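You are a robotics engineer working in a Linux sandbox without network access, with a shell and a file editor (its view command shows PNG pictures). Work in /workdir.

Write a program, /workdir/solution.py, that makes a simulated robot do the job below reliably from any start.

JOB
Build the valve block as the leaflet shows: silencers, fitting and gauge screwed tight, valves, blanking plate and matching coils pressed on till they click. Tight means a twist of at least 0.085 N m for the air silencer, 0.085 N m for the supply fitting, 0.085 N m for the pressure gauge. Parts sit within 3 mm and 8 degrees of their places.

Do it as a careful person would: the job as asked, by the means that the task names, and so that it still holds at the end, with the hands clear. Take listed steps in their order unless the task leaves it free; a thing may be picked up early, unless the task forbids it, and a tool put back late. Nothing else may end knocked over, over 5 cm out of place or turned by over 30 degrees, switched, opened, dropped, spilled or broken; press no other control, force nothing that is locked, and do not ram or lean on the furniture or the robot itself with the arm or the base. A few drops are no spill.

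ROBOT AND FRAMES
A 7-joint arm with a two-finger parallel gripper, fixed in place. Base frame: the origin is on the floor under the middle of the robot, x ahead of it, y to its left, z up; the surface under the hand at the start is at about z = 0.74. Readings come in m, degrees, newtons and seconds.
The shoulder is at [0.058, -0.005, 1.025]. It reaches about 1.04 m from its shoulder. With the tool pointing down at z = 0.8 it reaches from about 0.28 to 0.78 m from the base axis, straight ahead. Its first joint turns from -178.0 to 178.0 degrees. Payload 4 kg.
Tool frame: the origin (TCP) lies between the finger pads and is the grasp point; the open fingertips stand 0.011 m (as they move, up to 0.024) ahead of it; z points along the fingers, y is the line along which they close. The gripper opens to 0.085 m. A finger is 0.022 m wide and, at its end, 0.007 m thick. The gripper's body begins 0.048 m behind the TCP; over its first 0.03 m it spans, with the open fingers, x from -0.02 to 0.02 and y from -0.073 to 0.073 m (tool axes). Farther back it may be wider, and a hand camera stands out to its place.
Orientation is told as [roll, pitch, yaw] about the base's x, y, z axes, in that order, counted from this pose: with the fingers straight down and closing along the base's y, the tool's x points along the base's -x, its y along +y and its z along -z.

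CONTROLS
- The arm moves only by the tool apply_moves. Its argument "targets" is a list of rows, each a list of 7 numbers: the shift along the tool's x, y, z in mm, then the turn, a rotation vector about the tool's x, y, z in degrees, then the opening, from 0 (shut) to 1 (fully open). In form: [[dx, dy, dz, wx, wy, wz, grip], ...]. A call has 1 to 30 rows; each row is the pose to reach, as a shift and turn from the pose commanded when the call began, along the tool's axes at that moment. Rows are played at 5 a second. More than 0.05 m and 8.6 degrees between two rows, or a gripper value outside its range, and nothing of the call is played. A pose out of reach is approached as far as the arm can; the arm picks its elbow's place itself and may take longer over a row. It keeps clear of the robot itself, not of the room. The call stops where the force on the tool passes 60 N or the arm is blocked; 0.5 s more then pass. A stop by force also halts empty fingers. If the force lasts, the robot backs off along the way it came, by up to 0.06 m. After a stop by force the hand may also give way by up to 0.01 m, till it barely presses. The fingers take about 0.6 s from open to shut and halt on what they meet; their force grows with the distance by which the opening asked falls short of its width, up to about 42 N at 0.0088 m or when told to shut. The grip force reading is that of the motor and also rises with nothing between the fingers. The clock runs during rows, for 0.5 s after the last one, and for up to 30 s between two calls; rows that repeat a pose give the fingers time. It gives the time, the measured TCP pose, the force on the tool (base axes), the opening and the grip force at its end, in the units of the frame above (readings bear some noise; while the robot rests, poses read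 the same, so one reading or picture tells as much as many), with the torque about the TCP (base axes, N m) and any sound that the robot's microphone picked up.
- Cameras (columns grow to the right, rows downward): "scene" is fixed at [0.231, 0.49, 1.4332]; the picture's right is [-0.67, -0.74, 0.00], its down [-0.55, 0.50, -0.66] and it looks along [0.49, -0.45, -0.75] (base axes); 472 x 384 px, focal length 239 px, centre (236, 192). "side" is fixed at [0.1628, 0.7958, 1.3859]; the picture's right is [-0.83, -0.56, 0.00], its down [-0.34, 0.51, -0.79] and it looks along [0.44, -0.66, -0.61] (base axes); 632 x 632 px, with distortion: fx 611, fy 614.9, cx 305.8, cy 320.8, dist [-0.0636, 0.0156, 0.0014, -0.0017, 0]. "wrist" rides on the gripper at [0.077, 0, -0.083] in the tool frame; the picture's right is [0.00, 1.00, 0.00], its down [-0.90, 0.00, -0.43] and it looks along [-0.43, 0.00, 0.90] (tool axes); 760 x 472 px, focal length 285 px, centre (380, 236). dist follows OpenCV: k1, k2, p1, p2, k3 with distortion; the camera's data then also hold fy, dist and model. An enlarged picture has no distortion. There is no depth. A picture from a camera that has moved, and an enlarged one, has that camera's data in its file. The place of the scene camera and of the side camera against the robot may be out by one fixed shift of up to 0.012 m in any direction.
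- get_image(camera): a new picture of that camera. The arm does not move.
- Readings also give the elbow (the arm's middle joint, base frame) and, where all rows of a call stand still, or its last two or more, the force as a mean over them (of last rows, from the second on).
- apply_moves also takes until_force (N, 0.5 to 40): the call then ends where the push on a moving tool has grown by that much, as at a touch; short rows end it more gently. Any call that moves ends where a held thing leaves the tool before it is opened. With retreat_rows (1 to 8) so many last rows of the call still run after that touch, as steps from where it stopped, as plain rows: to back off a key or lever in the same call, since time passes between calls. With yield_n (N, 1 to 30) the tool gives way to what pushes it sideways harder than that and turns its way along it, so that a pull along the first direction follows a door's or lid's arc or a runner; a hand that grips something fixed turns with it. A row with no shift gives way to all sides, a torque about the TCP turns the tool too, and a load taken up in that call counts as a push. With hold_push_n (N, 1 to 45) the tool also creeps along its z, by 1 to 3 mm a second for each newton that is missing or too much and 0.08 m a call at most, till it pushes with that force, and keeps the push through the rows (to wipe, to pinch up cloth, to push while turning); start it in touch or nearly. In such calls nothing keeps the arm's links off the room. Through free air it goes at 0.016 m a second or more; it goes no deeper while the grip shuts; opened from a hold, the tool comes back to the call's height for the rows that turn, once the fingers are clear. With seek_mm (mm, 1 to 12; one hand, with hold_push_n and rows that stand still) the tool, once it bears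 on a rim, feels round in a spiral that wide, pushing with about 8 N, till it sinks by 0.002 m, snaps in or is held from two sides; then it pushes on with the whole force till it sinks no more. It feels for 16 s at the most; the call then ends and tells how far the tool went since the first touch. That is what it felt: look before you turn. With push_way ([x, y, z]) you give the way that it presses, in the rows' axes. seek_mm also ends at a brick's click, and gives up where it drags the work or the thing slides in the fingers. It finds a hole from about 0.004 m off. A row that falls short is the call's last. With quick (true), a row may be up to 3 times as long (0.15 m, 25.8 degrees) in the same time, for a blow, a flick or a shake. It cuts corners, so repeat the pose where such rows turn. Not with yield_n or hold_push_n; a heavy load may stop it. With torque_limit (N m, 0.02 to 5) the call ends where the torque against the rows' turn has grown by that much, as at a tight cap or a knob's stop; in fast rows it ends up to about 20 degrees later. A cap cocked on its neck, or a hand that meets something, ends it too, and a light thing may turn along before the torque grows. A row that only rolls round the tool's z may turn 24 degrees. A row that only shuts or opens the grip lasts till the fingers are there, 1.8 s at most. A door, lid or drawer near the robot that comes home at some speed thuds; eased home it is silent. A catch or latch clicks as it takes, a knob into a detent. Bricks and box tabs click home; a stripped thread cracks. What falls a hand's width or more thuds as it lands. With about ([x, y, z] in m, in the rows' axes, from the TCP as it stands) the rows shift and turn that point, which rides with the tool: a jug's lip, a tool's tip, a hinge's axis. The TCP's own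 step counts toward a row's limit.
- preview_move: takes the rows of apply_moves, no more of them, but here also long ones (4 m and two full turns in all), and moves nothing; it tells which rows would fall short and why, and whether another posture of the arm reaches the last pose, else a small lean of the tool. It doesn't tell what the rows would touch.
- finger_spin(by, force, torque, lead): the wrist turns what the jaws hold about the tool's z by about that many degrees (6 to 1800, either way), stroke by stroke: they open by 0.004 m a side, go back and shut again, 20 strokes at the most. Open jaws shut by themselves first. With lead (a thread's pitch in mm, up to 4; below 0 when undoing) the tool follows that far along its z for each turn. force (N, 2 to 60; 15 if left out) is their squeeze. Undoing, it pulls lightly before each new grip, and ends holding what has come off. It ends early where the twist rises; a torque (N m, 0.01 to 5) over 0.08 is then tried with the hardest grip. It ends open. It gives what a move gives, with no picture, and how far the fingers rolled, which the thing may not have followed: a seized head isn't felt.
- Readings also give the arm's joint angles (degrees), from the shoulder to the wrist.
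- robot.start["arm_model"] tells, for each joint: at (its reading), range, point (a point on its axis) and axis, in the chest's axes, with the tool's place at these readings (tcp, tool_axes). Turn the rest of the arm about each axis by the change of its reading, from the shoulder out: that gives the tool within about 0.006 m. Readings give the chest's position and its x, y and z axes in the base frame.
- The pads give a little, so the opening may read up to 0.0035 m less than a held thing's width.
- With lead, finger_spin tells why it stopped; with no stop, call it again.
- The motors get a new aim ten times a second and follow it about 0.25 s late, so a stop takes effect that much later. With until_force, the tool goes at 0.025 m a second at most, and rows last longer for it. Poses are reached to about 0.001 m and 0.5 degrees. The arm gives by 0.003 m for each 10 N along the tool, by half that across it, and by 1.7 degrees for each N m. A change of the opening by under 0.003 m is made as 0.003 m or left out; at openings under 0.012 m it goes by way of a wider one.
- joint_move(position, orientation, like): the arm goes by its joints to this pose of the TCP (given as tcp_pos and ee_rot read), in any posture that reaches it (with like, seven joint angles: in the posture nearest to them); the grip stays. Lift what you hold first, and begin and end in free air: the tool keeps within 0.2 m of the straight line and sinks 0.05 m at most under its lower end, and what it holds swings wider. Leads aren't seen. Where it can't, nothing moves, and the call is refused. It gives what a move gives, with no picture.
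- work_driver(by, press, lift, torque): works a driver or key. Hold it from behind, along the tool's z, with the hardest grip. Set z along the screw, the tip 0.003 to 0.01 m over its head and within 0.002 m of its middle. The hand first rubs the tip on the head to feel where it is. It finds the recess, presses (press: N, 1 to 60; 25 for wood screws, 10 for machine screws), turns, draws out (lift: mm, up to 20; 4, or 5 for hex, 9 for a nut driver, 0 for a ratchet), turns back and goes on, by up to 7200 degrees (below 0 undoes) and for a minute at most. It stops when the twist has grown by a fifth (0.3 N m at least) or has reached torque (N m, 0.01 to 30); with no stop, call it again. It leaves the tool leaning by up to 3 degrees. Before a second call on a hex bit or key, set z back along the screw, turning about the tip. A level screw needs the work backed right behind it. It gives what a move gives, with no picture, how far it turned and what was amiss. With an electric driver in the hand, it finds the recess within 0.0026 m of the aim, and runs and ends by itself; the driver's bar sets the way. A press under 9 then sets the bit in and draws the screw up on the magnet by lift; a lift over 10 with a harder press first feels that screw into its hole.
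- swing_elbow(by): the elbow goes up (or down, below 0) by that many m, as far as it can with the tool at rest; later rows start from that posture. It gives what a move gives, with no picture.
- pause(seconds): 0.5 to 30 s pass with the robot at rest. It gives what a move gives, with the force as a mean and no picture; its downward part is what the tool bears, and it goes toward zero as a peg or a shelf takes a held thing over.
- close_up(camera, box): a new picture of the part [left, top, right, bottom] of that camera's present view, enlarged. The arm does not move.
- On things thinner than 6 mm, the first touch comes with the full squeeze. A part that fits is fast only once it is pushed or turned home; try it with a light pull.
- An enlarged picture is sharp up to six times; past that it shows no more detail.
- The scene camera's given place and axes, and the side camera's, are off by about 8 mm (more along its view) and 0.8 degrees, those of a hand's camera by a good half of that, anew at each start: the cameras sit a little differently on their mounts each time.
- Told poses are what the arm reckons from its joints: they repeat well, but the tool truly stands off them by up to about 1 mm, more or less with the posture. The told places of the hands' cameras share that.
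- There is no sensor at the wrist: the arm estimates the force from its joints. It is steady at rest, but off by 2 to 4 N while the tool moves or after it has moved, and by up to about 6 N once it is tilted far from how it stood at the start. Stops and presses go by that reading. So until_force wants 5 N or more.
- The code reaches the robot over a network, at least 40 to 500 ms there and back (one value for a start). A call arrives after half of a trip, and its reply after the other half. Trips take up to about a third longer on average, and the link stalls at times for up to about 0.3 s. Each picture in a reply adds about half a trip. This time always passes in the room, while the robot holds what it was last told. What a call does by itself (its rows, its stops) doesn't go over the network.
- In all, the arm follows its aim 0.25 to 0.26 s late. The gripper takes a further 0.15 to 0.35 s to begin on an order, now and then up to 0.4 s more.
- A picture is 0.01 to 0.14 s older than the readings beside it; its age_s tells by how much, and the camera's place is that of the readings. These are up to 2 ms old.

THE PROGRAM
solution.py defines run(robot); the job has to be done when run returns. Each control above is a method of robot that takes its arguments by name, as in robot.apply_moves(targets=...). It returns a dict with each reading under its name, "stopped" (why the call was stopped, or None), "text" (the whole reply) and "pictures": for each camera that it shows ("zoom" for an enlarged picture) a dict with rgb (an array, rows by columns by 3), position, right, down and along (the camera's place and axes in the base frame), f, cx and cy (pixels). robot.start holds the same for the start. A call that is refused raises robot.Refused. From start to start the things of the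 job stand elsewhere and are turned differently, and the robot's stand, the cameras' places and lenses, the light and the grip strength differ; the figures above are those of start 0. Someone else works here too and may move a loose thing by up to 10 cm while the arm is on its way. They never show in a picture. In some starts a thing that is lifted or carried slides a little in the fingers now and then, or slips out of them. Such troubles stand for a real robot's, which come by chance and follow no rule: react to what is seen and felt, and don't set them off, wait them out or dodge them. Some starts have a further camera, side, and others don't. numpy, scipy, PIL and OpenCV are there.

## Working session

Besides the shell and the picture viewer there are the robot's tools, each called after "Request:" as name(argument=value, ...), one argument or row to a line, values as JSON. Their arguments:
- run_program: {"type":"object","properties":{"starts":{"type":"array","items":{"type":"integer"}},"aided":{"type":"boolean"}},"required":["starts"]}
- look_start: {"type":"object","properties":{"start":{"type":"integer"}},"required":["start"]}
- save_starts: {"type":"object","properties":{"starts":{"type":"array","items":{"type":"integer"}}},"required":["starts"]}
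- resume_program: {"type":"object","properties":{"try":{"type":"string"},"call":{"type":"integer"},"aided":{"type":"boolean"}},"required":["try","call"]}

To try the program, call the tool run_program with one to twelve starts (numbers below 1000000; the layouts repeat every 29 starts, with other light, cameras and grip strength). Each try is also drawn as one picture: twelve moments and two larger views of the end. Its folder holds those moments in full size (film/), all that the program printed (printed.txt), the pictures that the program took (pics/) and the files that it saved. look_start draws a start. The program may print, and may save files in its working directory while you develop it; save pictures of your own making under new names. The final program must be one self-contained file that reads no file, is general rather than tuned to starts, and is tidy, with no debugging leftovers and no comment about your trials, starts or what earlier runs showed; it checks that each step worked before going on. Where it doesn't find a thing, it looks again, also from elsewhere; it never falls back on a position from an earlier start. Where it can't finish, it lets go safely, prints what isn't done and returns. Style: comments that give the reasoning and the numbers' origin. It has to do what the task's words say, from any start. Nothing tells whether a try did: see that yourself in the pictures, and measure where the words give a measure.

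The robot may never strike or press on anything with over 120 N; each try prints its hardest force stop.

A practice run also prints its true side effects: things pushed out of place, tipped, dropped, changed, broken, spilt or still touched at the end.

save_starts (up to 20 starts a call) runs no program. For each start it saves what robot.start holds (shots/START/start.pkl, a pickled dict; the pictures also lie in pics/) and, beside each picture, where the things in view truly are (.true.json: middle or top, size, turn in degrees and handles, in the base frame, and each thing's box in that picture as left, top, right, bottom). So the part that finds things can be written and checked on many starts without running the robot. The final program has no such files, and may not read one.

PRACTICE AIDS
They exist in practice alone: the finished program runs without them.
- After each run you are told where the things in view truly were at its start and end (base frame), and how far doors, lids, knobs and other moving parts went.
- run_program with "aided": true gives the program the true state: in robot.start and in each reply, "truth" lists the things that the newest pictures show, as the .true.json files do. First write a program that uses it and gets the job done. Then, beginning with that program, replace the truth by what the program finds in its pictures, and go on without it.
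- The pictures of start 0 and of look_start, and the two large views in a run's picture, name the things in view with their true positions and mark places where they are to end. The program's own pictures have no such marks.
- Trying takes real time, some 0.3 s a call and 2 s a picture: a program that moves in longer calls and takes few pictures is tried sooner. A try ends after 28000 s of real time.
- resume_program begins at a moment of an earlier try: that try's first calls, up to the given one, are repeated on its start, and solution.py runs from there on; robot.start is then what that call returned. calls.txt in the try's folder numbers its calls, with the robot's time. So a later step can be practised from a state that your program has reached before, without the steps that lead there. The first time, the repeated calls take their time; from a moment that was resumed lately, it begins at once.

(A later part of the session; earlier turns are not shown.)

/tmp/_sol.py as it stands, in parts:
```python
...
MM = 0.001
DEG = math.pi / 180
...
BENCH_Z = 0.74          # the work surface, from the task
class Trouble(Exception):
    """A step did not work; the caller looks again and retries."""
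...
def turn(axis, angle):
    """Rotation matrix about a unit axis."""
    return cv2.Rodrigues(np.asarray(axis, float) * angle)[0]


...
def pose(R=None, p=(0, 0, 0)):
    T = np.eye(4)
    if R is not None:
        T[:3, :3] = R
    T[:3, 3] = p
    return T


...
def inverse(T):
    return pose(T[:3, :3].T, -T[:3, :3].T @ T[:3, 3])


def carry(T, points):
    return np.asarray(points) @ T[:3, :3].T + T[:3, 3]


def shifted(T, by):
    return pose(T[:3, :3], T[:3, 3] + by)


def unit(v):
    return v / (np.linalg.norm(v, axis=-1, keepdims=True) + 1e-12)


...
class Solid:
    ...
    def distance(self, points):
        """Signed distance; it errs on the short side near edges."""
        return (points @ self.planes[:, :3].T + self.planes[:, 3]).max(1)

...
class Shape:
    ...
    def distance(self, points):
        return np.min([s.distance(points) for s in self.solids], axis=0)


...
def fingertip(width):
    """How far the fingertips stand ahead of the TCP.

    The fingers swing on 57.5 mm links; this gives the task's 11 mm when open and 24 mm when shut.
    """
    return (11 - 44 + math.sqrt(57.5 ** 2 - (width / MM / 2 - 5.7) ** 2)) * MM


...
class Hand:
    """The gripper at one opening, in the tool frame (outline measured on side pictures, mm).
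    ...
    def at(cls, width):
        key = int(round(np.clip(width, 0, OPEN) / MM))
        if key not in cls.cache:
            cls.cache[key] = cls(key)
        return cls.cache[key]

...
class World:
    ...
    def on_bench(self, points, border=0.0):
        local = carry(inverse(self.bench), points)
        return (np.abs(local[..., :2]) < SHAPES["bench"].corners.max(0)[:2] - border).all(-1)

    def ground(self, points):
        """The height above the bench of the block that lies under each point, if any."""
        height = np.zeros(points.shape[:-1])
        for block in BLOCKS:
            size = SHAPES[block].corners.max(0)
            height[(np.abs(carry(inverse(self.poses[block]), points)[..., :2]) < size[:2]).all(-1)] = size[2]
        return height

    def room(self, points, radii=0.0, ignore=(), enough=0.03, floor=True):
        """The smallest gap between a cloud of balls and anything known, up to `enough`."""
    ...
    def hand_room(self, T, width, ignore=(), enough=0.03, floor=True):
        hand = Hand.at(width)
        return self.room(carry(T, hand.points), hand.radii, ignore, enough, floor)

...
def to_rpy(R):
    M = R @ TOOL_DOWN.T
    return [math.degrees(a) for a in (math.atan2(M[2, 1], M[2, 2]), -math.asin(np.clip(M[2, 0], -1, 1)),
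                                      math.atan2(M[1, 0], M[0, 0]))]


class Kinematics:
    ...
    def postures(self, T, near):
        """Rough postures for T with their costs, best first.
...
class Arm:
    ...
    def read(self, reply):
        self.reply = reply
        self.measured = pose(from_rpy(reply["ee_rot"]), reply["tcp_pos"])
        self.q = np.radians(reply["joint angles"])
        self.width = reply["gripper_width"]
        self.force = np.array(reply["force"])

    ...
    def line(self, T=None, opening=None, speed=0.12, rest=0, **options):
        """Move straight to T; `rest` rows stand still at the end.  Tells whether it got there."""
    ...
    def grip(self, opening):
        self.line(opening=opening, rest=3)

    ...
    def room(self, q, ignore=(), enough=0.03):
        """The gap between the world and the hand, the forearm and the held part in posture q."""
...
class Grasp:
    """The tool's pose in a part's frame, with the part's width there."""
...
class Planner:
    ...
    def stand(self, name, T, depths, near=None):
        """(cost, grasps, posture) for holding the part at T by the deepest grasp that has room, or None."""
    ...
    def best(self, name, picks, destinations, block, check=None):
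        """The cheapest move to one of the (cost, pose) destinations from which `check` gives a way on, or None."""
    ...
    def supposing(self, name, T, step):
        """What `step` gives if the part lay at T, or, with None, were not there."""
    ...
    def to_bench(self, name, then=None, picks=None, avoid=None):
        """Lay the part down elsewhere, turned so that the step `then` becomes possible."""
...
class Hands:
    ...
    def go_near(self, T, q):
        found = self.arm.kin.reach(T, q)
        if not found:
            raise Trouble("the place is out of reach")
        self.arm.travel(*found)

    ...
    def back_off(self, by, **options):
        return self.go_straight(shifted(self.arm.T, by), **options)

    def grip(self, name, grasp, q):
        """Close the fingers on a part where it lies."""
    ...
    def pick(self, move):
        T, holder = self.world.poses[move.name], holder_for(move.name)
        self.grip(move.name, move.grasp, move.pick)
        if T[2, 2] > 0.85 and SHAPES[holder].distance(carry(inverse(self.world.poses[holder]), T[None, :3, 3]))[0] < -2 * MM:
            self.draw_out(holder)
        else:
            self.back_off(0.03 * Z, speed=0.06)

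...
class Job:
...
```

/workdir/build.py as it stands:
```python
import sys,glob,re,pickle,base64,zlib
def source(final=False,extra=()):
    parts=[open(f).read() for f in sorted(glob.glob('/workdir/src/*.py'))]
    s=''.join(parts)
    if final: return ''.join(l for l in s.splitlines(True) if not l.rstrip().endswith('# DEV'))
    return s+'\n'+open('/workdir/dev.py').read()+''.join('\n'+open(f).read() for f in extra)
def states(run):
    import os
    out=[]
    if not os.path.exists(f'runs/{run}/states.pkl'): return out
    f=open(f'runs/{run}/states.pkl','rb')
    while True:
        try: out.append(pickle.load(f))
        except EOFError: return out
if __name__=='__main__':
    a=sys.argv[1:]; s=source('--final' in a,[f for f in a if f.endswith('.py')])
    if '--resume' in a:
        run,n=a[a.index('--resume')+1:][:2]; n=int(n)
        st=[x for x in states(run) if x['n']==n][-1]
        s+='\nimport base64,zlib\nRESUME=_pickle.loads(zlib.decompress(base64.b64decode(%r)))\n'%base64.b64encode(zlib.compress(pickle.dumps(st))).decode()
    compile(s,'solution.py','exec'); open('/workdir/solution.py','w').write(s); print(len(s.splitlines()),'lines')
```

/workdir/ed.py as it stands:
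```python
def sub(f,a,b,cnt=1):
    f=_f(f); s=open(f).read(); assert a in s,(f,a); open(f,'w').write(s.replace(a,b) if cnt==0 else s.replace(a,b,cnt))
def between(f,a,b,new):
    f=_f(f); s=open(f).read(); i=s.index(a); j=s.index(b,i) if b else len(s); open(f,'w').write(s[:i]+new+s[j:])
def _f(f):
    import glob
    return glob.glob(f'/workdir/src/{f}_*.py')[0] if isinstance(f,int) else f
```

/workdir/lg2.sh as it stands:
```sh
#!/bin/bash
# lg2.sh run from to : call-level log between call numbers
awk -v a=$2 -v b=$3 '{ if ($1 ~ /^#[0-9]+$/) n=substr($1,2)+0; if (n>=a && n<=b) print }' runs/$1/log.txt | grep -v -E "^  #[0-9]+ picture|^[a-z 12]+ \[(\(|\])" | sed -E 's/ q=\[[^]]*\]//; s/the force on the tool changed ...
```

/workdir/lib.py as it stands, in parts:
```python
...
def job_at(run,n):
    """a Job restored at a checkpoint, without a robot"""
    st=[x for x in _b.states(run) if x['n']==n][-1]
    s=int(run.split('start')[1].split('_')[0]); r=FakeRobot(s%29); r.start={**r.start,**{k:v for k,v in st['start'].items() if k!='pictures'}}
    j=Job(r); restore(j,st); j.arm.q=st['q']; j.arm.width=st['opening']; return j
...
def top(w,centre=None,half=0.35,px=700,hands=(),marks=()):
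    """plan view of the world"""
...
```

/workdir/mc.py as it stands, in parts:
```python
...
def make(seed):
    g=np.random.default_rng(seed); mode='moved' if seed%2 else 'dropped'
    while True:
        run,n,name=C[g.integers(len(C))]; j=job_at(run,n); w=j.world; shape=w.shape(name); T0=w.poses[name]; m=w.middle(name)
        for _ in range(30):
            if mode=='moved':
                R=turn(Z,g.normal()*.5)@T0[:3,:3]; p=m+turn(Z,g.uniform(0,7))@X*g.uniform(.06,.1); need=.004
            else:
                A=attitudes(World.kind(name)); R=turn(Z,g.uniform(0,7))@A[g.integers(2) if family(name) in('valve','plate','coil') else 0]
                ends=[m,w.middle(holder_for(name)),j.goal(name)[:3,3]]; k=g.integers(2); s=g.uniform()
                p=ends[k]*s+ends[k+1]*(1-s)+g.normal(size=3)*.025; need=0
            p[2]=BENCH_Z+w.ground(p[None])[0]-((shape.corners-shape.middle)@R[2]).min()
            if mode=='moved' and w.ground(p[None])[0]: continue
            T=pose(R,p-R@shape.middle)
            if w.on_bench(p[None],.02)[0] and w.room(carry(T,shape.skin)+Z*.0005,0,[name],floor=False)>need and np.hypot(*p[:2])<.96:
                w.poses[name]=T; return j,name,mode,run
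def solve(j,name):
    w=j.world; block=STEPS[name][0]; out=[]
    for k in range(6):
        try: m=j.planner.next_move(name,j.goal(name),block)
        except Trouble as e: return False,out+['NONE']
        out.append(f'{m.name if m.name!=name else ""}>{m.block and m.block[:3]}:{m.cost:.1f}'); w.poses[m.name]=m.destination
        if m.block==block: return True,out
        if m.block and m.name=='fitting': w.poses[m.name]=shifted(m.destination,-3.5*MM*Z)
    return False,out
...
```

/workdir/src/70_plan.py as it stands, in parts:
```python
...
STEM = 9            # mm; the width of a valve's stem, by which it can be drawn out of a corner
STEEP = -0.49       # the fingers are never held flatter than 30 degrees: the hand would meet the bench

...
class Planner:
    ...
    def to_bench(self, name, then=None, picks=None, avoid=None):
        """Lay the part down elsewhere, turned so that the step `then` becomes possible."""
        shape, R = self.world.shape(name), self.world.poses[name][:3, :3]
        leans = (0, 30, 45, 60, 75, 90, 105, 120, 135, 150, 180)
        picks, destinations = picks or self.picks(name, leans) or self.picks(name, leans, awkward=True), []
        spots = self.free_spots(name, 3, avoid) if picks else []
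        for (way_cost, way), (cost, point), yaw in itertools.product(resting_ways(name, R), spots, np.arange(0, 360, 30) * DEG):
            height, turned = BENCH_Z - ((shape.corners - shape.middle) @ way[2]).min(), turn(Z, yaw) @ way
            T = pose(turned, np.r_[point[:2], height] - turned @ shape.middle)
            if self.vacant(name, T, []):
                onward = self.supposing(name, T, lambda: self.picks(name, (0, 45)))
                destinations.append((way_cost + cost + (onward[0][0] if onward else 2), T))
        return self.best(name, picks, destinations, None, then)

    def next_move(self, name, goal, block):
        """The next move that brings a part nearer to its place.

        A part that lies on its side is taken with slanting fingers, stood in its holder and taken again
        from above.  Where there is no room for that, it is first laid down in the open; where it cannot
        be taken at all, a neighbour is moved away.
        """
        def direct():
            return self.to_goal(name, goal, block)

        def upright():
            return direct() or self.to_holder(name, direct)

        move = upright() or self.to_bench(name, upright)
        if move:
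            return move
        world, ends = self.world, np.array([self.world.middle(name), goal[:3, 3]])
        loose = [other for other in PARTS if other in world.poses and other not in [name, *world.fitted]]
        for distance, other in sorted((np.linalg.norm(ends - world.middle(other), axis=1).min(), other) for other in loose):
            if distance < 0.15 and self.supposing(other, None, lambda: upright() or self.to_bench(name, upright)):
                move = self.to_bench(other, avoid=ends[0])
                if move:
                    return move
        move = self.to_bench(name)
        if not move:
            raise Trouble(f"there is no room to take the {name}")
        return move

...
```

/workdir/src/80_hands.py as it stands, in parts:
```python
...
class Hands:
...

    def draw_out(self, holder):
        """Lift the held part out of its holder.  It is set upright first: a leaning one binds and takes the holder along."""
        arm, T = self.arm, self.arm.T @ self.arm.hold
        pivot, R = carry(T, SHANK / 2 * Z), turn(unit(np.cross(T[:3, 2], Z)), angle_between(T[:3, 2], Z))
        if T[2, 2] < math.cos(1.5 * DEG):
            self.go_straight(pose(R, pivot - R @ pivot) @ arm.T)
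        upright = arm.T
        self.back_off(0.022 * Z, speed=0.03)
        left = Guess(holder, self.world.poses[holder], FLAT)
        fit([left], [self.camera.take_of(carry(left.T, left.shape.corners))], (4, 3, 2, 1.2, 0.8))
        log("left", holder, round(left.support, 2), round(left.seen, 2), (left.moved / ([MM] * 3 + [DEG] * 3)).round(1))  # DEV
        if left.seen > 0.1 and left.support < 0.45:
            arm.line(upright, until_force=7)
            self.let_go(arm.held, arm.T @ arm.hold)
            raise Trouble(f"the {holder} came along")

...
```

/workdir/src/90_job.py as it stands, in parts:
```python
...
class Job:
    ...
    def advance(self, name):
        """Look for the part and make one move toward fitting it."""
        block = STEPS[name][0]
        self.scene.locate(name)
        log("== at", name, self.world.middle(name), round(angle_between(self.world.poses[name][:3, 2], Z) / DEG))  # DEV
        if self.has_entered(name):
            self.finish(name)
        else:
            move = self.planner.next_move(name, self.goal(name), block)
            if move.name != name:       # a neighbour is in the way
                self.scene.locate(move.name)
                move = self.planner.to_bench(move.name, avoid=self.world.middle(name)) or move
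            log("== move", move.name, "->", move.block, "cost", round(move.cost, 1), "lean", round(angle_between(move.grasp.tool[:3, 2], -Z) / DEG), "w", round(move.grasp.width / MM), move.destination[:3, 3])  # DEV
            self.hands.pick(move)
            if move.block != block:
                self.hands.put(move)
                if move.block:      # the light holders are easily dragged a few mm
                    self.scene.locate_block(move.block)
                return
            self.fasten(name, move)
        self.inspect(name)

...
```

View /workdir/v/a.png

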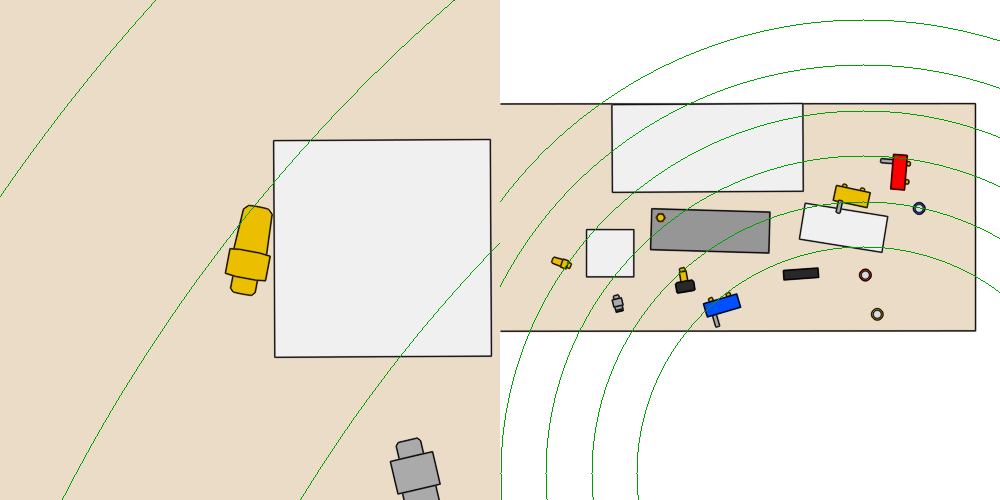

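```bash
cd /workdir && python3 - <<'E'
from ed import *
sub(70,"""        leans = (0, 30, 45, 60, 75, 90, 105, 120, 135, 150, 180)
        picks, destinations = picks or self.picks(name, leans) or self.picks(name, leans, awkward=True), []
""","""        picks, destinations = picks or self.picks(name, ALL_LEANS) or self.picks(name, ALL_LEANS, awkward=True), []
""")
sub(70,"STEEP = -0.49 ","ALL_LEANS = (0, 30, 45, 60, 75, 90, 105, 120, 135, 150, 180)\nSTEEP = -0.49 ")
sub(70,"    def next_move(self, name, goal, block):",'''    def pushers(self, name, way):
        """(cost, grasps, posture) for each way to draw the shut fingers along `way` from just behind a part, best first."""
        world, T, shape, hand = self.world, self.world.poses[name], self.world.shape(name), Hand.at(0)
        middle, foot, along, found = world.middle(name), carry(T, shape.corners)[:, 2].min(), unit(way), []
        across, side = unit(np.cross(middle - self.arm.kin.shoulder, Z)), np.cross(Z, along)
        for lean, roll in itertools.product((0, 20, 35, 50), range(0, 360, 45)):
            R = turn(across, lean * DEG) @ turn(Z, roll * DEG) @ np.c_[-along, side, -Z]
            # The tips' lowest corner stays 3 mm above what the part lies on.
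            over = pose(R, np.r_[(middle - fingertip(0) * R[:, 2])[:2], foot + 3 * MM - (hand.points @ R[2]).min()])
            for aside in (0, -0.25, 0.25, -0.5, 0.5) if self.arm.kin.postures(over, self.arm.q) else ():
                tool = shifted(over, shape.radius * aside * side - (shape.radius + 0.04) * along)
                for _ in range(8):      # creep up to 3 mm from the part
                    clear = (shape.distance(carry(inverse(T) @ tool, hand.points)) - hand.radii).min()
                    tool = shifted(tool, (clear - 3 * MM) * along)
                if clear < 4 * MM and all(world.hand_room(shifted(tool, s * way), 0, [name]) > self.ROOM for s in np.linspace(0, 1, 6)):
                    found.append(self.stand(name, T, [Grasp(inverse(T) @ tool, 0, 3 * abs(aside))]))
        return sorted(filter(None, found), key=lambda f: f[0] + f[1][0].cost)

    def to_open(self, name):
        """Slide a part that lies hard against something to where it can be taken; short ways to roomy places first."""
        world, T, ways = self.world, self.world.poses[name], []
        skin = carry(T, world.shape(name).skin) + 2 * MM * Z
        for length, heading in itertools.product((0.03, 0.05, 0.08), np.arange(0, 360, 15) * DEG):
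            way = length * turn(Z, heading) @ world.bench[:3, 0]
            rooms = [world.room(skin + s * way, 0, [name], floor=False) for s in np.linspace(0, 1, 6)]
            if min(rooms) > min(rooms[0], 0) - MM and world.on_bench(world.middle(name) + way, 0.04):
                ways.append((length - 2 * rooms[-1], way))
        for _, way in sorted(ways, key=lambda w: w[0]):
            if self.supposing(name, shifted(T, way), lambda: len(self.picks(name, ALL_LEANS)) > 1):
                move = self.best(name, self.pushers(name, way), [(0, shifted(T, way))], None)
                if move:
                    return move
        return None

    def next_move(self, name, goal, block):''')
sub(70,"        be taken at all, a neighbour is moved away.\n","        be taken at all, a neighbour is moved away, or it is slid clear.\n")
sub(70,"""        move = self.to_bench(name)
        if not move:""","""        move = self.to_bench(name) or self.to_open(name)
        if not move:""")
sub(80,"    def draw_out(self, holder):",'''    def slide(self, move):
        """Push a part along with the shut fingers.  It weighs 1 N or so; 10 N mean that something is in the way."""
        arm, T = self.arm, self.world.poses[move.name]
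        start = T @ move.grasp.tool
        self.planner.tried.append(start)
        arm.grip(0)
        self.go_near(shifted(start, -Planner.BACK * start[:3, 2]), move.pick)
        if not arm.line(start, until_force=10):
            raise Trouble(f"the fingers met something on their way to the {move.name}")
        arm.line(move.destination @ move.grasp.tool, until_force=10)
        self.world.poses[move.name] = shifted(T, (arm.T - start)[:3, 3] * [1, 1, 0])
        self.back_off(3 * MM * unit((T - move.destination)[:3, 3]) - Planner.BACK * start[:3, 2])

    def draw_out(self, holder):''')
sub(90,"            self.hands.pick(move)\n","""            if not move.grasp.width:
                return self.hands.slide(move)
            self.hands.pick(move)
""")
# offline test: parts that roll up against things
s=open('mc.py').read()
s=s.replace("mode='moved' if seed%2 else 'dropped'","mode='rolled' if seed>=10000 else 'moved' if seed%2 else 'dropped'")
s=s.replace("                w.poses[name]=T; return j,name,mode,run","""                if mode=='rolled':
                    d=turn(Z,g.uniform(0,7))@X*.001
                    for k in range(80):
                        if w.room(carry(shifted(T,d),shape.skin)+Z*.001,0,[name],floor=False)<0: break
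                        T=shifted(T,d)
                    else: continue
                    p=carry(T,shape.middle)
                    if abs(carry(T,shape.corners)[:,2].min()-BENCH_Z-w.ground(p[None])[0])>.002 or not w.on_bench(p[None],.02)[0]: continue
                w.poses[name]=T; return j,name,mode,run""")
s=s.replace("""{m.block and m.block[:3]}:""","""{m.block and m.block[:3] if m.grasp.width else "SLIDE"}:""")
open('mc.py','w').write(s)
E
cat > t27.py <<'E'
from mc import *
ims=[]
for j,name in [(job_at('019_start70',133),'silencer 2'),make(1034)[:2],make(1106)[:2]]:
    t=time.time(); m=j.planner.to_open(name); T=j.world.poses[name]
    print(name,m and ((m.destination-T)[:3,3],m.cost,to_rpy((T@m.grasp.tool)[:3,:3])),round(time.time()-t,1))
    ims.append(top(j.world,j.world.middle(name),0.15,420,hands=[(T@m.grasp.tool,0)] if m else [],marks=[carry(m.destination,j.world.shape(name).middle)] if m else []))
cv2.imwrite('v/a.png',np.hstack(ims))
E
python3 t27.py
```

```text
silencer 2 (array([-0.08  , -0.0001, -0.0001]), np.float64(1.977270174841639), [12.5911753650084, 15.70942358126077, -88.20992226271669]) 52.9
blue valve (array([ 0.015, -0.026, -0.   ]), np.float64(1.692604501486614), [12.365115497307883, 15.84986723753832, -148.19134179658093]) 8.1
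red valve None 0.4
```

View /workdir/v/a.png

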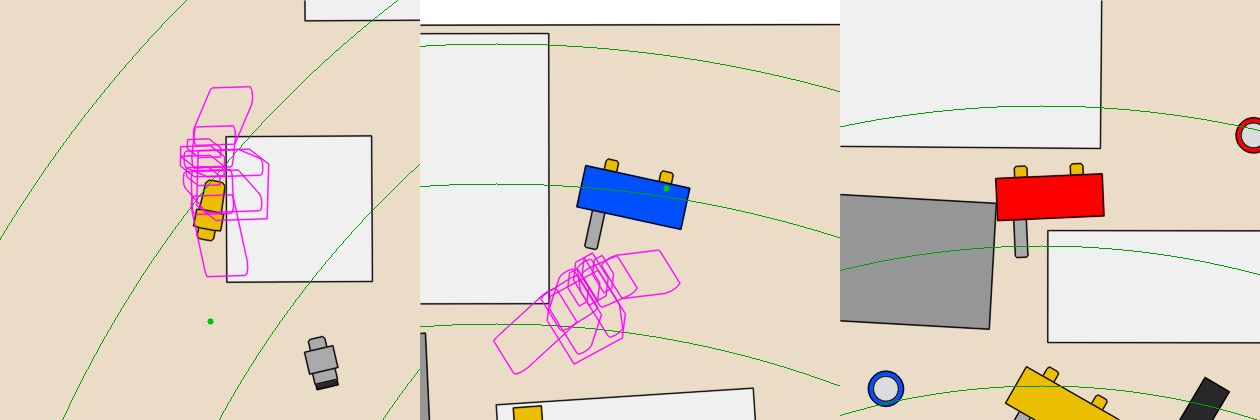

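```bash
cd /workdir && (timeout 3000 python3 mc.py 10000:10200 > mc0.txt 2>&1 &) ; cat > stop.py <<'E'
_b=Job.fit_part
def _fp(self,name):
    if name not in ONLY: raise Trouble('stop here')
    return _b(self,name)
Job.fit_part=_fp
ONLY=('silencer 2',)
E
python3 build.py stop.py --resume 019_start70 123
```

```text
2258 lines
```

Request:
resume_program(
  try="019_start70",
  call=123,
)

```text
start 70: the program ran to its end; ended at 587 s after 88 calls; force stops 0; side effects: none; picture: runs/020_start70/film.png
truly, at the start (base frame, m): valve manifold middle [0.592, 0.34, 0.756], turned -91.0 degrees; air silencer middle [0.523, 0.667, 0.748], turned 162.0 degrees; air silencer middle [0.473, 0.681, 0.748], turned -7.0 degrees; supply fitting middle [0.434, 0.544, 0.749], turned -77.0 degrees; pressure gauge middle [0.485, 0.398, 0.76], turned 9.0 degrees; blue valve middle [0.42, 0.312, 0.75], turned -175.0 degrees; red valve middle [0.723, -0.066, 0.75], turned 74.0 degrees; yellow valve middle [0.659, 0.031, 0.755], turned -12.0 degrees; blanking plate middle [0.498, 0.14, 0.752], turned -176.0 degrees; blue solenoid coil middle [0.642, -0.12, 0.753], turned 69.0 degrees; red solenoid coil middle [0.496, -0.001, 0.753], turned -88.0 degrees; yellow solenoid coil middle [0.409, -0.028, 0.753], turned -52.0 degrees; valve block leaflet middle [0.774, 0.344, 0.873], turned -90.0 degrees; fitting holder middle [0.543, 0.56, 0.747], turned -90.0 degrees; valve holder middle [0.6, 0.047, 0.747], turned -99.0 degrees
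truly, at the end (base frame, m): valve manifold middle [0.592, 0.34, 0.756], turned -92.0 degrees; air silencer middle [0.57, 0.451, 0.785], turned -89.0 degrees; air silencer middle [0.622, 0.45, 0.785], turned 62.0 degrees; supply fitting middle [0.434, 0.544, 0.749], turned -77.0 degrees; pressure gauge middle [0.485, 0.398, 0.76], turned 9.0 degrees; blue valve middle [0.42, 0.312, 0.75], turned -175.0 degrees; red valve middle [0.723, -0.066, 0.75], turned 74.0 degrees; yellow valve middle [0.659, 0.031, 0.755], turned -12.0 degrees; blanking plate middle [0.498, 0.14, 0.752], turned -176.0 degrees; blue solenoid coil middle [0.642, -0.12, 0.753], turned 69.0 degrees; red solenoid coil middle [0.496, -0.001, 0.753], turned -88.0 degrees; yellow solenoid coil middle [0.409, -0.028, 0.753], turned -52.0 degrees; valve block leaflet middle [0.774, 0.344, 0.873], turned -90.0 degrees; fitting holder middle [0.542, 0.557, 0.747], turned -88.0 degrees; valve holder middle [0.6, 0.047, 0.747], turned -99.0 degrees
Giving up: stop here.
Not done: fitting, gauge, blue valve, red valve, yellow valve, plate, blue coil, red coil, yellow coil
```

```bash
cd /workdir && ./lg2.sh 020_start70 123 150 150 | grep -v "^block"; grep "== \|TROUBLE" runs/020_start70/log.txt | cut -c1-120; sleep 200; grep -c OK mc0.txt; grep -c SLIDE mc0.txt; grep "FAIL" mc0.txt
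```

```text
 #124 t=311.8 jm p=[0.4182, 0.6095, 0.972] r=[8.0, 20.7, -147.2] F=[0.1, 1.9, 1.6] w=12.0 err[-0.1 -0.2 -0.2] 
 #126 t=314.4 jm p=[0.458, 0.5909, 0.9816] r=[-14.1, 7.6, 166.6] F=[0.0, 2.7, 0.9] w=12.0 err[ 0.5 -0.2 0.7] 
 #127 t=316.7 jm p=[0.4962, 0.5729, 0.9906] r=[-16.7, -17.0, 125.0] F=[0.2, 1.6, -0.5] w=12.0 err[-0.4 -0.1 0.3] 
== at silencer 2 [0.5425 0.6216 0.7483] 94
== move silencer 2 -> None cost 1.9 lean 103 w 0 [0.4419 0.6254 0.7497]
 #129 t=348.6 am 4 p=[0.4962, 0.5729, 0.9905] r=[-16.7, -17.0, 125.1] F=[0.1, 1.6, -0.4] w=0.0 err[-0.4 -0.1 0.2] 
 #130 t=351.4 jm p=[0.5666, 0.6141, 0.8122] r=[-12.4, -15.5, 91.7] F=[-0.3, 1.8, 1.0] w=0.0 err[-0.5 0.4 0. ] 
 #131 t=353.8 am 2 {'until_force': 10} p=[0.5768, 0.6255, 0.7694] r=[-12.4, -15.5, 91.7] F=[0.1, 2.0, 1.4] w=0.0 err[ 0.3 -0.4 -0.5] 
 #132 t=358.4 am 4 {'until_force': 10} p=[0.4967, 0.6259, 0.7698] r=[-12.5, -15.5, 91.8] F=[1.3, 2.1, 1.4] w=0.0 err[ 0.2 0.1 -0. ] 
 #133 t=359.3 am 2 p=[0.49, 0.6135, 0.8109] r=[-12.5, -15.5, 91.7] F=[0.6, 2.7, 0.8] w=0.0 err[-0.1 -0.2 -1.2] 
== checkpoint 133 silencer 2
 #134 t=362.2 jm p=[0.4625, 0.605, 0.8671] r=[-15.4, -2.9, 130.9] F=[0.7, 0.4, -0.3] w=0.0 err[ 0.1 0. -0.3] 
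 #135 t=365.6 jm p=[0.4346, 0.5972, 0.9248] r=[-9.3, 6.6, 169.9] F=[0.1, 1.8, 1.0] w=0.0 err[0.4 0.3 0.2] 
 #136 t=368.2 jm p=[0.4064, 0.5889, 0.9824] r=[-0.1, 7.7, -150.1] F=[1.1, 1.4, 0.9] w=0.0 err[ 0.2 -0.2 0.6] 
 #138 t=371.7 jm p=[0.4049, 0.5996, 0.9824] r=[11.0, 4.1, -99.8] F=[1.3, 1.3, 1.1] w=0.0 err[ 0.1 -0. -0.1] 
 #139 t=374.9 jm p=[0.4031, 0.6101, 0.9827] r=[13.7, -10.1, -51.4] F=[1.2, 1.5, 1.8] w=0.0 err[-0.2 -0.5 -0. ] 
 #140 t=378.0 jm p=[0.4016, 0.6216, 0.9831] r=[0.0, -22.2, 0.0] F=[0.3, 1.2, 1.2] w=0.0 err[-0.3 0. 0.1] 
== at silencer 2 [0.4712 0.6143 0.7483] 94
== move silencer 2 -> None cost 1.6 lean 105 w 18 [ 0.4829 -0.1311 0.7499]
 #142 t=385.3 am 4 p=[0.4018, 0.6214, 0.9829] r=[0.0, -22.2, 0.0] F=[0.6, 1.6, 1.2] w=30.0 err[-0.1 -0.2 -0.1] 
 #143 t=386.7 jm p=[0.4536, 0.6141, 0.8128] r=[0.0, -11.0, -0.3] F=[0.0, 2.8, 0.7] w=30.0 err[ 0.4 -0.3 0. ] 
pre-grasp silencer 2 1.0 1.0 [ 0.2 0.8 0. 0. -0. 1.6]
 #145 t=387.8 am 1 p=[0.458, 0.6154, 0.7925] r=[0.2, -11.1, 1.2] F=[1.0, 2.1, 0.2] w=30.0 err[0.3 0.5 1.8] 
 #146 t=389.2 am 1 {'until_force': 10} p=[0.4614, 0.6144, 0.7682] r=[0.1, -11.1, 1.2] F=[-0.1, 2.5, 0.9] w=30.0 err[-0.6 -0.5 -0.4] 
 #147 t=391.0 am 4 p=[0.4615, 0.6145, 0.7687] r=[0.1, -11.1, 1.2] F=[0.0, 2.8, 0.9] w=19.9 err[-0.5 -0.4 0.1] 
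 #148 t=392.2 am 3 p=[0.4617, 0.615, 0.7991] r=[0.2, -11.0, 1.2] F=[1.3, 0.9, 0.9] w=19.9 err[-0.3 0.1 0.5] 
 #149 t=393.8 jm p=[0.4624, 0.615, 0.841] r=[0.1, -11.1, 1.2] F=[1.2, 1.6, 0.9] w=19.6 err[0.2 0.3 0.3] 
 #150 t=397.2 jm p=[0.4673, 0.4309, 0.8411] r=[3.4, -2.4, -63.6] F=[1.5, 1.3, 1.2] w=19.6 err[-0.1 -0.3 0.4] 
== checkpoint 123 silencer 2
== at silencer 2 [0.5425 0.6216 0.7483] 94
== move silencer 2 -> None cost 1.9 lean 103 w 0 [0.4419 0.6254 0.7497]
== checkpoint 133 silencer 2
== at silencer 2 [0.4712 0.6143 0.7483] 94
== move silencer 2 -> None cost 1.6 lean 105 w 18 [ 0.4829 -0.1311  0.7499]
== checkpoint 159 silencer 2
== at silencer 2 [ 0.4845 -0.1123  0.7482] 94
== move silencer 2 -> fitting holder cost 1.2 lean 52 w 16 [0.5134 0.5276 0.7469]
== checkpoint 186 silencer 2
== at silencer 2 [0.5132 0.5259 0.768 ] 0
== move silencer 2 -> manifold cost 0.1 lean 0 w 16 [0.5703 0.4495 0.763 ]
TROUBLE stop here
43
1
FAIL 10041 rolled 016_start15 silencer 2 [0.537 0.342 0.748] 94 ['NONE'] 36.0
```

```bash
cd /workdir; cat mc0.txt | tail -20; grep -c OK mc0.txt; grep FAIL mc0.txt; ps aux | grep mc.py | head
```

```text
OK   10024 rolled 015_start11 gauge [0.554 0.389 0.76 ] 90 ['>fit:2.2', '>man:0.1'] 2.0
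OK   10025 rolled 015_start12 blue coil [ 0.638 -0.051  0.753] 0 ['>blu:0.8'] 0.2
OK   10026 rolled 016_start15 yellow coil [ 0.526 -0.088  0.753] 0 ['>None:2.0', '>yel:0.3'] 19.4
OK   10027 rolled 013_start10 gauge [0.717 0.083 0.792] 90 ['>fit:1.2', '>man:0.2'] 2.3
OK   10028 rolled 015_start3 plate [ 0.576 -0.127  0.752] 0 ['>man:1.2'] 0.3
OK   10029 rolled 013_start14 silencer 1 [0.601 0.2   0.748] 94 ['>None:1.8', '>fit:1.3', '>man:0.2'] 5.5
OK   10030 rolled 015_start1 red coil [ 0.644 -0.25   0.752] 90 ['>None:2.6', '>red:0.4'] 32.3
OK   10031 rolled 017_start27 yellow valve [ 0.685 -0.073  0.782] 90 ['>None:1.9', '>val:2.6', '>man:0.9'] 7.5
OK   10032 rolled 016_start19 red valve [ 0.571 -0.376  0.75 ] 90 ['>None:1.8', '>val:2.5', '>man:0.7'] 7.8
OK   10033 rolled 016_start21 blue valve [ 0.58  -0.225  0.75 ] 90 ['>None:1.7', '>val:2.7', '>man:0.7'] 8.9
OK   10034 rolled 016_start22 fitting [0.71  0.239 0.749] 90 ['>None:3.4', '>fit:2.1', '>man:0.8'] 19.2
OK   10035 rolled 015_start11 red coil [0.655 0.058 0.753] 0 ['>SLIDE:1.3', '>red:0.8'] 7.7
OK   10036 rolled 016_start15 yellow valve [ 0.512 -0.197  0.75 ] 90 ['>val:3.2', '>man:0.8'] 2.3
OK   10037 rolled 013_start10 red coil [ 0.67  -0.186  0.753] 0 ['>None:1.9', '>red:0.3'] 19.5
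OK   10038 rolled 015_start12 red coil [0.622 0.15  0.752] 90 ['>None:3.9', '>None:0.9', '>red:0.4'] 59.9
OK   10039 rolled 015_start4 blue coil [ 0.576 -0.002  0.753] 0 ['>blu:0.6'] 0.3
OK   10040 rolled 015_start2 silencer 1 [0.726 0.191 0.748] 94 ['>None:1.7', '>fit:1.1', '>man:0.2'] 5.3
FAIL 10041 rolled 016_start15 silencer 2 [0.537 0.342 0.748] 94 ['NONE'] 36.0
OK   10042 rolled 016_start17 gauge [0.415 0.297 0.76 ] 90 ['>None:1.7', '>fit:0.9', '>man:0.2'] 10.1
OK   10043 rolled 015_start11 blue coil [ 0.679 -0.139  0.752] 90 ['>None:5.1', '>None:1.0', '>blu:0.4'] 54.4
43
FAIL 10041 rolled 016_start15 silencer 2 [0.537 0.342 0.748] 94 ['NONE'] 36.0
agent    28306  0.0  0.0   7696  3272 ?        S    06:44   0:00 timeout 3000 python3 mc.py 10000:10200
agent    28381  0.0  0.0   4320  2632 ?        S    06:55   0:00 grep mc.py
```

```bash
cd /workdir; wc -l src/*.py
```

```text
   362 src/10_geometry.py
   256 src/20_arm.py
   210 src/30_camera.py
   150 src/40_fit.py
   256 src/50_find.py
   194 src/60_scene.py
   347 src/70_plan.py
   270 src/80_hands.py
   163 src/90_job.py
  2208 total
```

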